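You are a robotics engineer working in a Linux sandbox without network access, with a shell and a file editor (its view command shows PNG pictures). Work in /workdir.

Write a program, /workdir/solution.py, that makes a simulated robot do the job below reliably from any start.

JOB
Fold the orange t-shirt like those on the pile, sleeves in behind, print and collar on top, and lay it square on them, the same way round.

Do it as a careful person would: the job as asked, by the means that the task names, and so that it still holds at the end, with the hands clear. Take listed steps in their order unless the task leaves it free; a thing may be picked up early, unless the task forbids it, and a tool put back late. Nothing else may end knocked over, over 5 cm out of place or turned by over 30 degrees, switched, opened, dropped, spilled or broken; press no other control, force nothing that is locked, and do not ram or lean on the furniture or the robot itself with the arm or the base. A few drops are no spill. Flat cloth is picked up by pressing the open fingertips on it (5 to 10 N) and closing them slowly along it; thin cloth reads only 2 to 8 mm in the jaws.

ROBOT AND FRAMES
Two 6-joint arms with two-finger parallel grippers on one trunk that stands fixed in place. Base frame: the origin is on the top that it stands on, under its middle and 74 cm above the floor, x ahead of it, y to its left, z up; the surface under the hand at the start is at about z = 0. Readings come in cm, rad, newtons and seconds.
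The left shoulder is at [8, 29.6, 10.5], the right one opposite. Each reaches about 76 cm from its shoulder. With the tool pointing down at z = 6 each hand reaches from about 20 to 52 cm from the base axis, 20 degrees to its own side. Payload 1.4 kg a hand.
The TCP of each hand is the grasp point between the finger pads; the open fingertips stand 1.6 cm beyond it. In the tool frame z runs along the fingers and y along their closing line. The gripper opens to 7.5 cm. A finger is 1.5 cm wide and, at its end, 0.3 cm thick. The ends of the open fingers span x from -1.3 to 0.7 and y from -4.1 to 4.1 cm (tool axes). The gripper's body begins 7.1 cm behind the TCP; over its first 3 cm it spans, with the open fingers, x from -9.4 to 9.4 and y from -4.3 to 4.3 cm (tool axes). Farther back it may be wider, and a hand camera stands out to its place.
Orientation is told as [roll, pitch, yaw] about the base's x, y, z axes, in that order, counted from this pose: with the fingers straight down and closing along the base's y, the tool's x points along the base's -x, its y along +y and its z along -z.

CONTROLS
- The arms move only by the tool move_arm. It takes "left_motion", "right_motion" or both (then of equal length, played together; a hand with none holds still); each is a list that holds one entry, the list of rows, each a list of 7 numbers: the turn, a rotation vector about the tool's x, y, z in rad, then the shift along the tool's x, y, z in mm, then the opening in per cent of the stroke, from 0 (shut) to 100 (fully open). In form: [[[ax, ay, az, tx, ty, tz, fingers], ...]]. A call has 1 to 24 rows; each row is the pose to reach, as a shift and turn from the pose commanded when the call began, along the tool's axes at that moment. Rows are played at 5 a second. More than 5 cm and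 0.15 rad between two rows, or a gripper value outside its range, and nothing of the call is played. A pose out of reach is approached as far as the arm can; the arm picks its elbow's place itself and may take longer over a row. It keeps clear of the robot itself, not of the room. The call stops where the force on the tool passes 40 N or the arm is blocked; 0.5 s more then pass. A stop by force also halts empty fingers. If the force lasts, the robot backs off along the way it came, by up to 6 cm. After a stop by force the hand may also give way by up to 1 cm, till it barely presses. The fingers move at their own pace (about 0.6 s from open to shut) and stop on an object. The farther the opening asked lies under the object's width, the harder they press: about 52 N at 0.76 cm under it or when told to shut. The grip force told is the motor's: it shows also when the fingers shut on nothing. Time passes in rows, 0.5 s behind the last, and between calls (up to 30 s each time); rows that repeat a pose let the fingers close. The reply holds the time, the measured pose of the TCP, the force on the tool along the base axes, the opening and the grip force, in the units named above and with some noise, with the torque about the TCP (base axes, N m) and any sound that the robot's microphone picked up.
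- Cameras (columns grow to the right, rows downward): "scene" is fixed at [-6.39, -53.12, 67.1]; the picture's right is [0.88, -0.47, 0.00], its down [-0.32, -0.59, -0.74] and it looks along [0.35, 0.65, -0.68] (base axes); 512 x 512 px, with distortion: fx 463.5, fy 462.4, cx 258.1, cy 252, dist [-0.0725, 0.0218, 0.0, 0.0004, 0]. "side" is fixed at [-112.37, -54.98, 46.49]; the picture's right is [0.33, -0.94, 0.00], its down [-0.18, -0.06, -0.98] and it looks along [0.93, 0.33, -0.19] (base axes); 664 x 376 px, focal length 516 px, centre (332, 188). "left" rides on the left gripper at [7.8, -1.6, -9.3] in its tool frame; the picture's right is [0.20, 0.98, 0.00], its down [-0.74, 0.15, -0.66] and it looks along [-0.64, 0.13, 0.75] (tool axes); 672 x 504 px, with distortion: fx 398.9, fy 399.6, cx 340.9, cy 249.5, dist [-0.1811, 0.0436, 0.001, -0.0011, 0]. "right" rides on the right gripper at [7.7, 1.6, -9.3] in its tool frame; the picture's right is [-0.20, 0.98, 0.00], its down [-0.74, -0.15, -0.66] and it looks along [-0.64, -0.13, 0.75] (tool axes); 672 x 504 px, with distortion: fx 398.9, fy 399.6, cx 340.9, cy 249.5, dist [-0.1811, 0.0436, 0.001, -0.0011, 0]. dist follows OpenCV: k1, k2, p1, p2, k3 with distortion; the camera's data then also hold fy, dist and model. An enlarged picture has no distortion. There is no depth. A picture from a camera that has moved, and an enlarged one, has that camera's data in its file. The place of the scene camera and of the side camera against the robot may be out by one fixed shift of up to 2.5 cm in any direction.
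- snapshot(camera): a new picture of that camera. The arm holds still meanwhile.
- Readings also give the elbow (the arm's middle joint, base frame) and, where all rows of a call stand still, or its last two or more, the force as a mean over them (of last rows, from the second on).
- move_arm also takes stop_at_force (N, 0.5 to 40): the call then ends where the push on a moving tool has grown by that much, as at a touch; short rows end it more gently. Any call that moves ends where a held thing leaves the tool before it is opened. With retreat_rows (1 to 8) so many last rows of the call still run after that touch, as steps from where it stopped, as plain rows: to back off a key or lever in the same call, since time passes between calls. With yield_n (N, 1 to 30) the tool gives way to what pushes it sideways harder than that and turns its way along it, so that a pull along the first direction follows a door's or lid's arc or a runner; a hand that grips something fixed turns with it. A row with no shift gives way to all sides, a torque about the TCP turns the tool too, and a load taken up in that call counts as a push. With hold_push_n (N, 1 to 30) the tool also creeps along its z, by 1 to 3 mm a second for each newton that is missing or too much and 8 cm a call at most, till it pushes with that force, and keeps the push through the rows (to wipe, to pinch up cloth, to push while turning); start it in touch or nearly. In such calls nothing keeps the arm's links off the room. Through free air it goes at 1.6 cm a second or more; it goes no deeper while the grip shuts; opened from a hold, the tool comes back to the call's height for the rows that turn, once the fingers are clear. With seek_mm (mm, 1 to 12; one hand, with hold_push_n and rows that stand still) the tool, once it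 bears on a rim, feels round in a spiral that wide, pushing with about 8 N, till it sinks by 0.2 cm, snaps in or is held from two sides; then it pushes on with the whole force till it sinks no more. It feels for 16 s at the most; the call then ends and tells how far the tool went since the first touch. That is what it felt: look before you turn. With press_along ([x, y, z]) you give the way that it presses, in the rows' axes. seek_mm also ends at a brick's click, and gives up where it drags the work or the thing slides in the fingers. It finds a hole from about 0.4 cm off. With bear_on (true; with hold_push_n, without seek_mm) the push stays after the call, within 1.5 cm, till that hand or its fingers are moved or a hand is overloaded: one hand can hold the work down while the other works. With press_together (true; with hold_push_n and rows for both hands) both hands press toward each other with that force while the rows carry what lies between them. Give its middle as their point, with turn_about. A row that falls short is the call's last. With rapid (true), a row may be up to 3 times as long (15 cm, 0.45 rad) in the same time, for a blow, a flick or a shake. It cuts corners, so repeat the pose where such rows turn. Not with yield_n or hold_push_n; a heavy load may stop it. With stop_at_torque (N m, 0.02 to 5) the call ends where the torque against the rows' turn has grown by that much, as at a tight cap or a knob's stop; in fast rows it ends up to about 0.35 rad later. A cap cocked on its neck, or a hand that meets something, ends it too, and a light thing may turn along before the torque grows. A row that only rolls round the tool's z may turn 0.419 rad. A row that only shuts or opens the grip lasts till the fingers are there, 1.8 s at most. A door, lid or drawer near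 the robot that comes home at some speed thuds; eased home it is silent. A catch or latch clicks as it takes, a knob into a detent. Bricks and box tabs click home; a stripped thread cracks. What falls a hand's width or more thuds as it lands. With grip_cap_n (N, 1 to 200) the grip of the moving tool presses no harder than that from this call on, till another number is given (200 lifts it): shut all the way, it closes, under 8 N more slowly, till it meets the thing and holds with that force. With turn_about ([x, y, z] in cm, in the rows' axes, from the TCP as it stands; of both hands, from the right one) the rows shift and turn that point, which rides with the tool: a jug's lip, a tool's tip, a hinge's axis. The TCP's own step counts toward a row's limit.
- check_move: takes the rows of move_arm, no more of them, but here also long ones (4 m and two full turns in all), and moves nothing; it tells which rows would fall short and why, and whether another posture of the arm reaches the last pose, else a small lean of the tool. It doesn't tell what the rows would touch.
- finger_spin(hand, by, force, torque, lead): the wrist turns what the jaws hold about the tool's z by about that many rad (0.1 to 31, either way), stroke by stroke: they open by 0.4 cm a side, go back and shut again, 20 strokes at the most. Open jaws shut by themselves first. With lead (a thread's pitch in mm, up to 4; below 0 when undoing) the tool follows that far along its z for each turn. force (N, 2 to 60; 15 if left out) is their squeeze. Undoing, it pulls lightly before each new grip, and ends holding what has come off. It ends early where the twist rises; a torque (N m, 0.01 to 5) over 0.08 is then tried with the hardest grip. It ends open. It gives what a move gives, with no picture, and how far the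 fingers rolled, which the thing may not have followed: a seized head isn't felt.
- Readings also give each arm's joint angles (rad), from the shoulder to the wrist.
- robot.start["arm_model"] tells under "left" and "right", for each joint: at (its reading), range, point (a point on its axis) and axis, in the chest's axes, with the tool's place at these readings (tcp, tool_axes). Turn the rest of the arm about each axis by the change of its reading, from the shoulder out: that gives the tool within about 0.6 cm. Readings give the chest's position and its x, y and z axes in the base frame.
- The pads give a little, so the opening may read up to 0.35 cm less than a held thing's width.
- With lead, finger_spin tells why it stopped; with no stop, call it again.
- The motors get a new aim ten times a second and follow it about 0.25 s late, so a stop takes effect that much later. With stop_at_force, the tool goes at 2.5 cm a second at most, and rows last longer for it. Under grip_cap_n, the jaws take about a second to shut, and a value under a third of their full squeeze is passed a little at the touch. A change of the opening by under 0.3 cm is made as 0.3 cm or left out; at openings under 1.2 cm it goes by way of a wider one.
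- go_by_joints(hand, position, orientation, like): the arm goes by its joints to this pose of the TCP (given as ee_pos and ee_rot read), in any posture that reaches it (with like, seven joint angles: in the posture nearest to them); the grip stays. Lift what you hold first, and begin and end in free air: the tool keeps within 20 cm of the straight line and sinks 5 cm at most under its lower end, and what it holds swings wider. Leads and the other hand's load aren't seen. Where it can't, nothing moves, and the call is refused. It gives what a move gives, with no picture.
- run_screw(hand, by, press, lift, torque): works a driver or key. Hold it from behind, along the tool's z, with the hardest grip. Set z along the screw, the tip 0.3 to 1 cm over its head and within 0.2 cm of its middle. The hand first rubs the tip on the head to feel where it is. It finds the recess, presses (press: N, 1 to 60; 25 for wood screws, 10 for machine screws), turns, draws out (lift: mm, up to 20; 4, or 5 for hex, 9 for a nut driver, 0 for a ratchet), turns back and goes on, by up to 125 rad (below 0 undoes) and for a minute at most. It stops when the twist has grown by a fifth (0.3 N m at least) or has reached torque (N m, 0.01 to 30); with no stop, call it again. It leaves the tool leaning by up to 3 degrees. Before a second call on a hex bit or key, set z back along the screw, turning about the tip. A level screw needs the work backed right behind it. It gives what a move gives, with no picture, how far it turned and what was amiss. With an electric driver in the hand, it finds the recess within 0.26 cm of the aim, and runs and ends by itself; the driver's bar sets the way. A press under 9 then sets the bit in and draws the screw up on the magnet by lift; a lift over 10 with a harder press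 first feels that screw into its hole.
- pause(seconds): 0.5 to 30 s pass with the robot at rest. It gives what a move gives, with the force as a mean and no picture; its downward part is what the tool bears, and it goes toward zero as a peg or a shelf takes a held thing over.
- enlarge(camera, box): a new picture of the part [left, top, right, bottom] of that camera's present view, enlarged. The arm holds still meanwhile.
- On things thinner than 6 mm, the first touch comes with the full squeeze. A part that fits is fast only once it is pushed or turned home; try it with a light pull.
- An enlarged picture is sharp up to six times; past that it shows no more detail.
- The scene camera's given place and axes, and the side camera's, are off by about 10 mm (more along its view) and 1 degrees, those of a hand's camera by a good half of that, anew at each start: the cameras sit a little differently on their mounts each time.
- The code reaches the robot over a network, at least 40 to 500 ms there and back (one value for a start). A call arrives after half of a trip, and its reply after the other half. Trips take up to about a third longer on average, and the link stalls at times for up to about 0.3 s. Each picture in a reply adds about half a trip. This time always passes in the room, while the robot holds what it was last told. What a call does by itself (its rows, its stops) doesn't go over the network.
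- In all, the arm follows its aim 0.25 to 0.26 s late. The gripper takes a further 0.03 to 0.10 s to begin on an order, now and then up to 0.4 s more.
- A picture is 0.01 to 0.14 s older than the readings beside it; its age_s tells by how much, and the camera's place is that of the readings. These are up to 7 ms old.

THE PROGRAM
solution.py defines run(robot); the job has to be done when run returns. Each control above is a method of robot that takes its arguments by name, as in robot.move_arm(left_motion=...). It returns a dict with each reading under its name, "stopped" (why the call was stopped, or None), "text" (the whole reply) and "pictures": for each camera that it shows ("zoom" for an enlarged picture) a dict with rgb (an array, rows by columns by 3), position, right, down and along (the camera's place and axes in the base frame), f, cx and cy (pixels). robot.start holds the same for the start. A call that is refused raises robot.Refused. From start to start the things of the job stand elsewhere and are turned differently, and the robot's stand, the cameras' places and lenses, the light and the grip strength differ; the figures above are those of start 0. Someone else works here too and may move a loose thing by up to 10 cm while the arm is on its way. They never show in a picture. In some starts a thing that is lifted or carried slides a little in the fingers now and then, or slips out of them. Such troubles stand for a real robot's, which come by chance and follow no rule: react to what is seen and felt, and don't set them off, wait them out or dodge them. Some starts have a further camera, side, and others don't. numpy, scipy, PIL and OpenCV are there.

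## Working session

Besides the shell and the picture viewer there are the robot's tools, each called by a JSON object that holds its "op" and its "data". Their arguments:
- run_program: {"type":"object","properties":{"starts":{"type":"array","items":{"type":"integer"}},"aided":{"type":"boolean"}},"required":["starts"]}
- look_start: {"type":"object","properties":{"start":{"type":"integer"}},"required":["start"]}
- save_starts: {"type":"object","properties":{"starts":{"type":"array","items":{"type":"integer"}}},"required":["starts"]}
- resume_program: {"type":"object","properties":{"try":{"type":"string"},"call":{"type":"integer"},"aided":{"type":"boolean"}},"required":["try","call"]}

Start 0 reads:
t: 0.0
left_ee_pos: [29.83, 24.09, 12.54]
left_ee_rot: [-0.012, 0.012, -0.018]
left_force: [-0.8, -0.4, -1.0]
left_ft_torque: [-0.03, -0.01, -0.02]
left_width: 7.5
left_finger_force: 0.1
left_joint angles: [0.201, 0.072, 0.0, 1.752, 1.326, 1.557, 0.185]
left_elbow: [9.8, 29.2, 36.8]
right_ee_pos: [39.86, -29.34, 12.18]
right_ee_rot: [0.014, 0.017, -0.009]
right_force: [0.1, 0.8, 0.0]
right_ft_torque: [0.0, 0.0, 0.02]
right_width: 7.5
right_finger_force: 0.0
right_joint angles: [0.01, 0.452, 0.0, 1.285, 1.422, 1.557, 0.017]
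right_elbow: [19.49, -29.9, 34.28]
chest position: [0.0, 0.0, 10.5]
chest axes: [[1.0, 0.0, 0.0], [0.0, 1.0, 0.0], [0.0, 0.0, 1.0]]
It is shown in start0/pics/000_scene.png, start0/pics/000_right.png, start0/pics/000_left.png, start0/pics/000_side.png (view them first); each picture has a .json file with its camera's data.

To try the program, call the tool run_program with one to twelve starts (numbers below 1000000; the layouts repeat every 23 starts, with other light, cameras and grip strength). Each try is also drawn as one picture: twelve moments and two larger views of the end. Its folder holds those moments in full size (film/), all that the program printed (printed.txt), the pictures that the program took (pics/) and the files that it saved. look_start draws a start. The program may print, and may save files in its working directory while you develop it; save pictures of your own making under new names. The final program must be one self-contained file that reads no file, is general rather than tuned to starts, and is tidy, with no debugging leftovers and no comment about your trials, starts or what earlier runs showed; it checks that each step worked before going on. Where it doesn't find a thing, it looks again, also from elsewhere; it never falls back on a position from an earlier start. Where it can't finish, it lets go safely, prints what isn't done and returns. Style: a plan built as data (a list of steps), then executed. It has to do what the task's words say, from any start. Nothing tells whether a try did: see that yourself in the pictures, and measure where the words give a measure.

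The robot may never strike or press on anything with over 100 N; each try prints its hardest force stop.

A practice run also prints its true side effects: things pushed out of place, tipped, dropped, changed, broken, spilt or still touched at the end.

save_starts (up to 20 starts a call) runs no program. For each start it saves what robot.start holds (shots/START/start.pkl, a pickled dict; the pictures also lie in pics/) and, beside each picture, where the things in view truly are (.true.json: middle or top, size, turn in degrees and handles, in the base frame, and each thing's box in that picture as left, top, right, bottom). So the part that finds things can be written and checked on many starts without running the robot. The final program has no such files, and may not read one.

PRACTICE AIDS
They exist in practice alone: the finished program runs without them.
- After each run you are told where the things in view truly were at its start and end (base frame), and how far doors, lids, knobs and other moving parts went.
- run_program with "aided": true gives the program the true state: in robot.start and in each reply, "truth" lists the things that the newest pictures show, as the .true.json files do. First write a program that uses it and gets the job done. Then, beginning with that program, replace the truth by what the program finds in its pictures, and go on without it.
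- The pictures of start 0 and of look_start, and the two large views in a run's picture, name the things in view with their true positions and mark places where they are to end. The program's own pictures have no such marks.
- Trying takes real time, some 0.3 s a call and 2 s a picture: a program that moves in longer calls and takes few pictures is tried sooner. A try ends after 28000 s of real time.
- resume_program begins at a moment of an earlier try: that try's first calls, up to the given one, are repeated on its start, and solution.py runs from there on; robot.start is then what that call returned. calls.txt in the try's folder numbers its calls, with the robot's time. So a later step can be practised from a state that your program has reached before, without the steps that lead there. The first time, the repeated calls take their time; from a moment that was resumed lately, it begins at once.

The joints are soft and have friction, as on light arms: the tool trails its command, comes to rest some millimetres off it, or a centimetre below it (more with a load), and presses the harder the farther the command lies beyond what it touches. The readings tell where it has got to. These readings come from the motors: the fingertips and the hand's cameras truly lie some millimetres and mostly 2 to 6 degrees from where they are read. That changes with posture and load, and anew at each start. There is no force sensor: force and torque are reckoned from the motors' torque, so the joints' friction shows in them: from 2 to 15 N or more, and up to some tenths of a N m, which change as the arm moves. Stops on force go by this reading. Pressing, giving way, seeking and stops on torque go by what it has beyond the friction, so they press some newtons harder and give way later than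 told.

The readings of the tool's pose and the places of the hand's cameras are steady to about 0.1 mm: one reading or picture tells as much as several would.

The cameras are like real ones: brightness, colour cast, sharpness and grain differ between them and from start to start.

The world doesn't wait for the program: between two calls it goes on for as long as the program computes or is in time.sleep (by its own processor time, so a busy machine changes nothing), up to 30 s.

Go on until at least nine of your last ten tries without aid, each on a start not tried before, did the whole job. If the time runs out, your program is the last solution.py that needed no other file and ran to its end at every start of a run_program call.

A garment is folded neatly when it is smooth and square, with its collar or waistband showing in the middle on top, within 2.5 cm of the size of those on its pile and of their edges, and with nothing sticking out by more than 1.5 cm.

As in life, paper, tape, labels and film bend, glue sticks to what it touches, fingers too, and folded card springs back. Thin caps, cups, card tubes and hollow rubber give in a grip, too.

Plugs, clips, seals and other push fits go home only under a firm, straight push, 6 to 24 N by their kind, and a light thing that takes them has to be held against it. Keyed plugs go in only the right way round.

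```bash
cd /workdir; ls -laR . | head -60; cat start0/pics/*.json; nproc; free -g; python3 -c "import cv2, scipy, numpy; print(cv2.__version__, scipy.__version__, numpy.__version__)"; pip list 2>/dev/null
```

```text
.:
total 16
drwxr-xr-x  4 agent agent 4096 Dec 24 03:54 .
drwxr-xr-x 22 root  root  4096 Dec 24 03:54 ..
drwxr-xr-x  2 agent agent 4096 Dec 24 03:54 pics
drwxr-xr-x  3 agent agent 4096 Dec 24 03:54 start0

./pics:
total 8
drwxr-xr-x 2 agent agent 4096 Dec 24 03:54 .
drwxr-xr-x 4 agent agent 4096 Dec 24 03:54 ..

./start0:
total 12
drwxr-xr-x 3 agent agent 4096 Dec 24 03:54 .
drwxr-xr-x 4 agent agent 4096 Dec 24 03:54 ..
drwxr-xr-x 2 agent agent 4096 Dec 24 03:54 pics

./start0/pics:
total 1356
drwxr-xr-x 2 agent agent   4096 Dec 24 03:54 .
drwxr-xr-x 3 agent agent   4096 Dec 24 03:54 ..
-rw-r--r-- 1 agent agent    273 Jan  1  1970 000_left.json
-rw-r--r-- 1 agent agent 386230 Jan  1  1970 000_left.png
-rw-r--r-- 1 agent agent    275 Jan  1  1970 000_right.json
-rw-r--r-- 1 agent agent 349285 Jan  1  1970 000_right.png
-rw-r--r-- 1 agent agent    270 Jan  1  1970 000_scene.json
-rw-r--r-- 1 agent agent 354712 Jan  1  1970 000_scene.png
-rw-r--r-- 1 agent agent    197 Jan  1  1970 000_side.json
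-rw-r--r-- 1 agent agent 265272 Jan  1  1970 000_side.png
{"position": [22.25, 22.67, 21.96], "right": [-0.1862, 0.9825, -0.0093], "down": [0.7496, 0.1482, 0.6451], "along": [0.6351, 0.1131, -0.764], "f": 398.9, "cx": 340.9, "cy": 249.5, "fy": 399.6, "dist": [-0.1811, 0.0436, 0.001, -0.0011, 0], "model": "radial", "age_s": 0.013}{"position": [32.28, -27.94, 21.67], "right": [0.2119, 0.9772, 0.0093], "down": [0.7495, -0.1687, 0.6402], "along": [0.6272, -0.1287, -0.7681], "f": 398.9, "cx": 340.9, "cy": 249.5, "fy": 399.6, "dist": [-0.1811, 0.0436, 0.001, -0.0011, 0], "model": "radial", "age_s": 0.028}{"position": [-6.39, -53.12, 67.1], "right": [0.8806, -0.4738, 0.0], "down": [-0.3201, -0.5949, -0.7373], "along": [0.3493, 0.6493, -0.6756], "f": 463.5, "cx": 258.1, "cy": 252.0, "fy": 462.4, "dist": [-0.0725, 0.0218, 0.0, 0.0004, 0], "model": "radial", "age_s": 0.114}{"position": [-112.37, -54.98, 46.49], "right": [0.3312, -0.9436, 0.0], "down": [-0.1765, -0.062, -0.9823], "along": [0.9269, 0.3253, -0.1871], "f": 516.5, "cx": 332.0, "cy": 188.0, "age_s": 0.088}2
               total        used        free      shared  buff/cache   available
Mem:               3           0           3           0           0           3
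Swap:              0           0           0
4.12.0 1.16.1 2.3.5
```

View /workdir/start0/pics/000_scene.png

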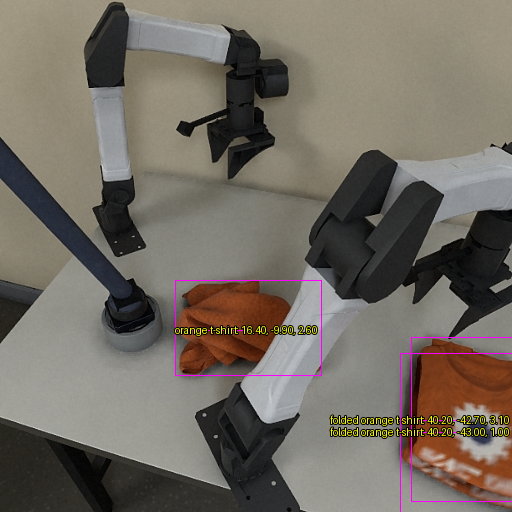

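View /workdir/start0/pics/000_right.png

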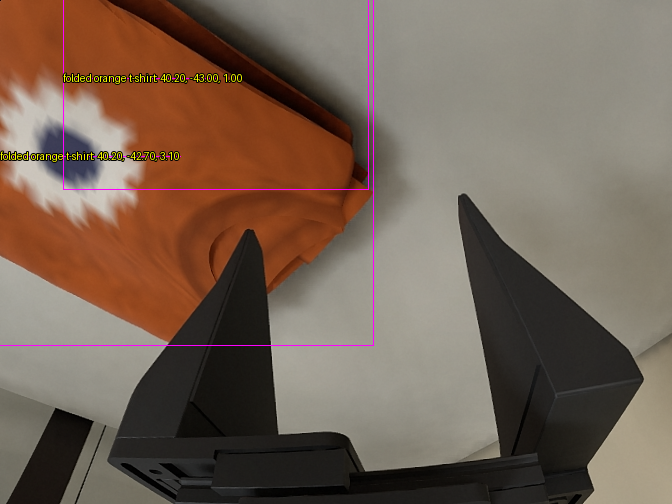

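View /workdir/start0/pics/000_left.png

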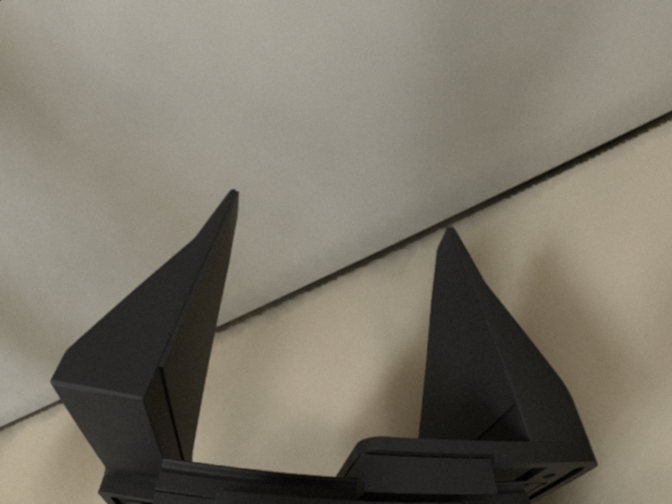

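View /workdir/start0/pics/000_side.png

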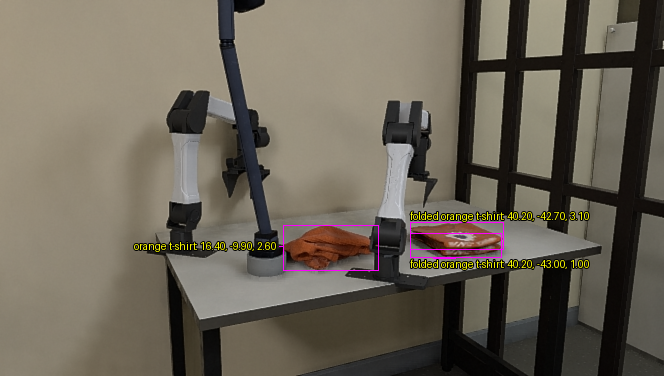

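{"op": "save_starts", "data": {"starts": [0,1,2,3,4,5,6,7,8,9,10,11,12,13,14,15,16,17,18,19]}}

```text
shots/0: start.pkl, pics/000_scene.true.json, pics/000_right.true.json, pics/000_left.true.json, pics/000_side.true.json
shots/1: start.pkl, pics/000_scene.true.json, pics/000_right.true.json, pics/000_left.true.json, pics/000_side.true.json
shots/2: start.pkl, pics/000_scene.true.json, pics/000_right.true.json, pics/000_left.true.json, pics/000_side.true.json
shots/3: start.pkl, pics/000_scene.true.json, pics/000_right.true.json, pics/000_left.true.json, pics/000_side.true.json
shots/4: start.pkl, pics/000_scene.true.json, pics/000_right.true.json, pics/000_left.true.json, pics/000_side.true.json
shots/5: start.pkl, pics/000_scene.true.json, pics/000_right.true.json, pics/000_left.true.json, pics/000_side.true.json
shots/6: start.pkl, pics/000_scene.true.json, pics/000_right.true.json, pics/000_left.true.json, pics/000_side.true.json
shots/7: start.pkl, pics/000_scene.true.json, pics/000_right.true.json, pics/000_left.true.json, pics/000_side.true.json
shots/8: start.pkl, pics/000_scene.true.json, pics/000_right.true.json, pics/000_left.true.json, pics/000_side.true.json
shots/9: start.pkl, pics/000_scene.true.json, pics/000_right.true.json, pics/000_left.true.json, pics/000_side.true.json
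shots/10: start.pkl, pics/000_scene.true.json, pics/000_right.true.json, pics/000_left.true.json, pics/000_side.true.json
shots/11: start.pkl, pics/000_scene.true.json, pics/000_right.true.json, pics/000_left.true.json, pics/000_side.true.json
shots/12: start.pkl, pics/000_scene.true.json, pics/000_right.true.json, pics/000_left.true.json, pics/000_side.true.json
shots/13: start.pkl, pics/000_scene.true.json, pics/000_right.true.json, pics/000_left.true.json, pics/000_side.true.json
shots/14: start.pkl, pics/000_scene.true.json, pics/000_right.true.json, pics/000_left.true.json, pics/000_side.true.json
shots/15: start.pkl, pics/000_scene.true.json, pics/000_right.true.json, pics/000_left.true.json, pics/000_side.true.json
shots/16: start.pkl, pics/000_scene.true.json, pics/000_right.true.json, pics/000_left.true.json, pics/000_side.true.json
shots/17: start.pkl, pics/000_scene.true.json, pics/000_right.true.json, pics/000_left.true.json, pics/000_side.true.json
shots/18: start.pkl, pics/000_scene.true.json, pics/000_right.true.json, pics/000_left.true.json, pics/000_side.true.json
shots/19: start.pkl, pics/000_scene.true.json, pics/000_right.true.json, pics/000_left.true.json, pics/000_side.true.json
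```

{"op": "save_starts", "data": {"starts": [20,21,22,23,24,25,46,47]}}

```text
shots/20: start.pkl, pics/000_scene.true.json, pics/000_right.true.json, pics/000_left.true.json, pics/000_side.true.json
shots/21: start.pkl, pics/000_scene.true.json, pics/000_right.true.json, pics/000_left.true.json, pics/000_side.true.json
shots/22: start.pkl, pics/000_scene.true.json, pics/000_right.true.json, pics/000_left.true.json, pics/000_side.true.json
shots/23: start.pkl, pics/000_scene.true.json, pics/000_right.true.json, pics/000_left.true.json, pics/000_side.true.json
shots/24: start.pkl, pics/000_scene.true.json, pics/000_right.true.json, pics/000_left.true.json, pics/000_side.true.json
shots/25: start.pkl, pics/000_scene.true.json, pics/000_right.true.json, pics/000_left.true.json, pics/000_side.true.json
shots/46: start.pkl, pics/000_scene.true.json, pics/000_right.true.json, pics/000_left.true.json, pics/000_side.true.json
shots/47: start.pkl, pics/000_scene.true.json, pics/000_right.true.json, pics/000_left.true.json, pics/000_side.true.json
```

```bash
cd /workdir; ls shots/0 shots/0/pics; cat shots/0/pics/000_scene.true.json; echo; cat shots/0/pics/000_side.true.json; echo; python3 -c "
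import pickle
s=pickle.load(open('shots/0/start.pkl','rb'))
for k,v in s.items():
    if k=='pictures':
        for c,p in v.items(): print(c,{a:(b if a!='rgb' else b.shape) for a,b in p.items()})
    else: print(k,repr(v))
"; python3 --version; which gcc g++ cc clang; python3 -c "help('modules')" 2>/dev/null | tail -90
```

```text
shots/0:
pics
start.pkl

shots/0/pics:
000_left.json
000_left.png
000_left.true.json
000_right.json
000_right.png
000_right.true.json
000_scene.json
000_scene.png
000_scene.true.json
000_side.json
000_side.png
000_side.true.json
{"time_s": 0.0, "things": [{"name": "orange t-shirt", "centre": [16.4, -9.9, 2.6], "corners": [[23.4, -23.7, 1.6], [23.1, -3.2, 2.2], [13.4, 4.2, 0.2], [3.8, -12.7, 0.8]], "top_z": 8.0, "own_corners": [[12.0, -12.3, 0.2], [17.9, -10.2, 2.7], [4.0, -11.7, 0.2], [21.2, -17.2, 0.1]], "lies_open": 0.2, "neck": [13.4, 2.3, 0.3], "box": [175, 280, 321, 375]}, {"name": "folded orange t-shirt", "centre": [40.2, -42.7, 3.1], "size": [21.5, 24.4, 2.1], "yaw": -52.0, "tilt": 0, "foot_top_z": [2.1, 4.1], "box": [411, 337, 524, 501]}, {"name": "folded orange t-shirt", "centre": [40.2, -43.0, 1.0], "size": [21.5, 24.4, 2.1], "yaw": -54.0, "tilt": 0, "foot_top_z": [-0.2, 2.2], "box": [400, 353, 524, 514]}]}
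{"time_s": 0.0, "things": [{"name": "orange t-shirt", "centre": [16.4, -9.9, 2.6], "corners": [[23.4, -23.7, 1.6], [23.1, -3.2, 2.2], [13.4, 4.2, 0.2], [3.8, -12.7, 0.8]], "top_z": 8.0, "own_corners": [[12.0, -12.3, 0.2], [17.9, -10.2, 2.7], [4.0, -11.7, 0.2], [21.2, -17.2, 0.1]], "lies_open": 0.2, "neck": [13.4, 2.3, 0.3], "box": [283, 225, 378, 270]}, {"name": "folded orange t-shirt", "centre": [40.2, -42.7, 3.1], "size": [21.5, 24.4, 2.1], "yaw": -52.0, "tilt": 0, "foot_top_z": [2.1, 4.1], "box": [410, 222, 503, 249]}, {"name": "folded orange t-shirt", "centre": [40.2, -43.0, 1.0], "size": [21.5, 24.4, 2.1], "yaw": -54.0, "tilt": 0, "foot_top_z": [-0.2, 2.2], "box": [410, 233, 501, 257]}]}
stopped None
text 't: 0.0\nleft_ee_pos: [29.83, 24.09, 12.54]\nleft_ee_rot: [-0.012, 0.012, -0.018]\nleft_force: [-0.8, -0.4, -1.0]\nleft_ft_torque: [-0.03, -0.01, -0.02]\nleft_width: 7.5\nleft_finger_force: 0.1\nleft_joint angles: [0.201, 0.072, 0.0, 1.752, 1.326, 1.557, 0.185]\nleft_elbow: [9.8, 29.2, 36.8]\nright_ee_pos: [39.86, -29.34, 12.18]\nright_ee_rot: [0.014, 0.017, -0.009]\nright_force: [0.1, 0.8, 0.0]\nright_ft_torque: [0.0, 0.0, 0.02]\nright_width: 7.5\nright_finger_force: 0.0\nright_joint angles: [0.01, 0.452, 0.0, 1.285, 1.422, 1.557, 0.017]\nright_elbow: [19.49, -29.9, 34.28]\nchest position: [0.0, 0.0, 10.5]\nchest axes: [[1.0, 0.0, 0.0], [0.0, 1.0, 0.0], [0.0, 0.0, 1.0]]'
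t 0.0
left_ee_pos [29.83, 24.09, 12.54]
left_ee_rot [-0.012, 0.012, -0.018]
left_force [-0.8, -0.4, -1.0]
left_ft_torque [-0.03, -0.01, -0.02]
left_width 7.5
left_finger_force 0.1
left_joint angles [0.201, 0.072, 0.0, 1.752, 1.326, 1.557, 0.185]
left_elbow [9.8, 29.2, 36.8]
right_ee_pos [39.86, -29.34, 12.18]
right_ee_rot [0.014, 0.017, -0.009]
right_force [0.1, 0.8, 0.0]
right_ft_torque [0.0, 0.0, 0.02]
right_width 7.5
right_finger_force 0.0
right_joint angles [0.01, 0.452, 0.0, 1.285, 1.422, 1.557, 0.017]
right_elbow [19.49, -29.9, 34.28]
chest position [0.0, 0.0, 10.5]
chest axes [[1.0, 0.0, 0.0], [0.0, 1.0, 0.0], [0.0, 0.0, 1.0]]
scene {'position': array([ -6.39, -53.12,  67.1 ]), 'right': array([ 0.8806, -0.4738,  0.    ]), 'down': array([-0.3201, -0.5949, -0.7373]), 'along': array([ 0.3493,  0.6493, -0.6756]), 'f': 463.5, 'cx': 258.1, 'cy': 252.0, 'fy': 462.4, 'dist': array([-0.0725,  0.0218,  0.    ,  0.0004,  0.    ]), 'model': 'radial', 'age_s': 0.114, 'rgb': (512, 512, 3)}
right {'position': array([ 32.28, -27.94,  21.67]), 'right': array([0.2119, 0.9772, 0.0093]), 'down': array([ 0.7495, -0.1687,  0.6402]), 'along': array([ 0.6272, -0.1287, -0.7681]), 'f': 398.9, 'cx': 340.9, 'cy': 249.5, 'fy': 399.6, 'dist': array([-0.1811,  0.0436,  0.001 , -0.0011,  0.    ]), 'model': 'radial', 'age_s': 0.028, 'rgb': (504, 672, 3)}
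left {'position': array([22.25, 22.67, 21.96]), 'right': array([-0.1862,  0.9825, -0.0093]), 'down': array([0.7496, 0.1482, 0.6451]), 'along': array([ 0.6351,  0.1131, -0.764 ]), 'f': 398.9, 'cx': 340.9, 'cy': 249.5, 'fy': 399.6, 'dist': array([-0.1811,  0.0436,  0.001 , -0.0011,  0.    ]), 'model': 'radial', 'age_s': 0.013, 'rgb': (504, 672, 3)}
side {'position': array([-112.37,  -54.98,   46.49]), 'right': array([ 0.3312, -0.9436,  0.    ]), 'down': array([-0.1765, -0.062 , -0.9823]), 'along': array([ 0.9269,  0.3253, -0.1871]), 'f': 516.5, 'cx': 332.0, 'cy': 188.0, 'age_s': 0.088, 'rgb': (376, 664, 3)}
arm_model {'left': {'at': [0.20159, 0.07103, 0.0, 1.75283, 1.3268, 1.55701, 0.18483], 'range': [[-2.58309, 3.01942], [-1.53589, 2.05949], [0.0, 0.0], [0.03491, 3.05433], [-1.53589, 1.53589], [0.03491, 3.10669], [-2.05949, 2.05949]], 'point': [[6.0, 30.0, -4.09], [7.96, 29.6, 0.0], [7.96, 29.6, 0.0], [9.8, 29.22, 26.34], [34.51, 24.17, 26.01], [38.31, 23.4, 18.57], [34.4, 24.15, 15.08]], 'axis': [[0.0, 0.0, -1.0], [0.2002, 0.9798, 0.0], [0.0, 0.0, 0.0], [0.2002, 0.9798, 0.0], [0.2002, 0.9798, 0.0], [0.9797, -0.2002, -0.0092], [0.0118, 0.0116, 0.9999]], 'slides': [False, False, False, False, False, False, False], 'tcp': [29.85, 24.07, 2.03], 'tool_axes': [[-0.9998, 0.0167, 0.0116], [0.0166, 0.9998, -0.0118], [-0.0118, -0.0116, -0.9999]]}, 'right': {'at': [0.0096, 0.45152, 0.0, 1.28491, 1.42227, 1.55648, 0.01833], 'range': [[-2.58309, 3.01942], [-1.53589, 2.05949], [0.0, 0.0], [0.03491, 3.05433], [-1.53589, 1.53589], [0.03491, 3.10669], [-2.05949, 2.05949]], 'point': [[6.0, -30.0, -4.09], [8.0, -29.98, 0.0], [8.0, -29.98, 0.0], [19.52, -29.87, 23.76], [44.67, -29.63, 25.63], [48.49, -29.59, 18.17], [44.48, -29.58, 14.71]], 'axis': [[0.0, 0.0, 1.0], [-0.0096, 1.0, 0.0], [0.0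, 0.0, 0.0], [-0.0096, 1.0, 0.0], [-0.0096, 1.0, 0.0], [-0.9998, -0.0096, 0.0172], [-0.0173, 0.0142, -0.9998]], 'slides': [False, False, False, False, False, False, False], 'tcp': [39.86, -29.35, 1.69], 'tool_axes': [[-0.9998, 0.0087, 0.0174], [0.0089, 0.9999, 0.0141], [-0.0173, 0.0142, -0.9998]]}}
Python 3.13.15

Please wait a moment while I gather a list of all available modules...

OpenGL              _stat               fcntl               readline
PIL                 _statistics         filecmp             reprlib
__future__          _string             fileinput           resource
__hello__           _strptime           fnmatch             rlcompleter
__phello__          _struct             fractions           robot_link
_abc                _suggestions        fsspec              runpy
_aix_support        _symtable           ftplib              sched
_android_support    _sysconfig          functools           scipy
_apple_support      _sysconfigdata__linux_x86_64-linux-gnu gc                  secrets
_ast                _testbuffer         genericpath         select
_asyncio            _testcapi           getopt              selectors
_bisect             _testclinic         getpass             shelve
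_blake2             _testclinic_limited gettext             shlex
_bz2                _testexternalinspection glfw                shutil
_codecs             _testimportmultiple glob                signal
_codecs_cn          _testinternalcapi   graphlib            site
_codecs_hk          _testlimitedcapi    grp                 smtplib
_codecs_iso2022     _testmultiphase     gzip                socket
_codecs_jp          _testsinglephase    hashlib             socketserver
_codecs_kr          _thread             heapq               sqlite3
_codecs_tw          _threading_local    hmac                sre_compile
_collections        _tokenize           html                sre_constants
_collections_abc    _tracemalloc        http                sre_parse
_colorize           _typing             idlelib             ssl
_compat_pickle      _uuid               imaplib             stat
_compression        _warnings           importlib           statistics
_contextvars        _weakref            importlib_resources string
_csv                _weakrefset         inspect             stringprep
_ctypes             _xxtestfuzz         io                  struct
_ctypes_test        _zoneinfo           ipaddress           subprocess
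_curses             abc                 itertools           symtable
_curses_panel       absl                json                sys
_datetime           antigravity         keyword             sysconfig
_dbm                argparse            linecache           syslog
_decimal            array               locale              tabnanny
_elementtree        ast                 logging             tarfile
_functools          asyncio             lzma                tempfile
_gdbm               atexit              mailbox             termios
_hashlib            base64              marshal             test
_heapq              bdb                 math                textwrap
_imp                binascii            mimetypes           this
_interpchannels     bisect              mmap                threading
_interpqueues       builtins            modulefinder        time
_interpreters       bz2                 mujoco              timeit
_io                 cProfile            multiprocessing     tkinter
_ios_support        calendar            netrc               token
_json               cmath               ntpath              tokenize
_locale             cmd                 nturl2path          tomllib
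_lsprof             code                numbers             trace
_lzma               codecs              numpy               traceback
_markupbase         codeop              opcode              tracemalloc
_md5                collections         operator            tty
_multibytecodec     colorsys            optparse            turtle
_multiprocessing    compileall          os                  turtledemo
_opcode             concurrent          pathlib             types
_opcode_metadata    configparser        pdb                 typing
_operator           contextlib          pickle              typing_extensions
_osx_support        contextvars         pickletools         unicodedata
_pickle             copy                pkgutil             unittest
_posixshmem         copyreg             platform            urllib
_posixsubprocess    csv                 plistlib            uuid
_py_abc             ctypes              poplib              venv
_pydatetime         curses              posix               warnings
_pydecimal          cv2                 posixpath           wave
_pyio               dataclasses         pprint              weakref
_pylong             datetime            profile             webbrowser
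_pyrepl             dbm                 pstats              wsgiref
_queue              decimal             pty                 xml
_random             difflib             pwd                 xmlrpc
_sha1               dis                 py_compile          xxlimited
_sha2               doctest             pyclbr              xxlimited_35
_sha3               email               pydoc               xxsubtype
_signal             encodings           pydoc_data          zipapp
_sitebuiltins       ensurepip           pyexpat             zipfile
_socket             enum                queue               zipimport
_sqlite3            errno               quopri              zipp
_sre                etils               random              zlib
_ssl                faulthandler        re                  zoneinfo

Enter any module name to get more help.  Or, type "modules spam" to search
for modules whose name or summary contain the string "spam".
which: no gcc in (/usr/local/sbin:/usr/local/bin:/usr/sbin:/usr/bin:/sbin:/bin)
which: no g++ in (/usr/local/sbin:/usr/local/bin:/usr/sbin:/usr/bin:/sbin:/bin)
which: no cc in (/usr/local/sbin:/usr/local/bin:/usr/sbin:/usr/bin:/sbin:/bin)
which: no clang in (/usr/local/sbin:/usr/local/bin:/usr/sbin:/usr/bin:/sbin:/bin)
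```

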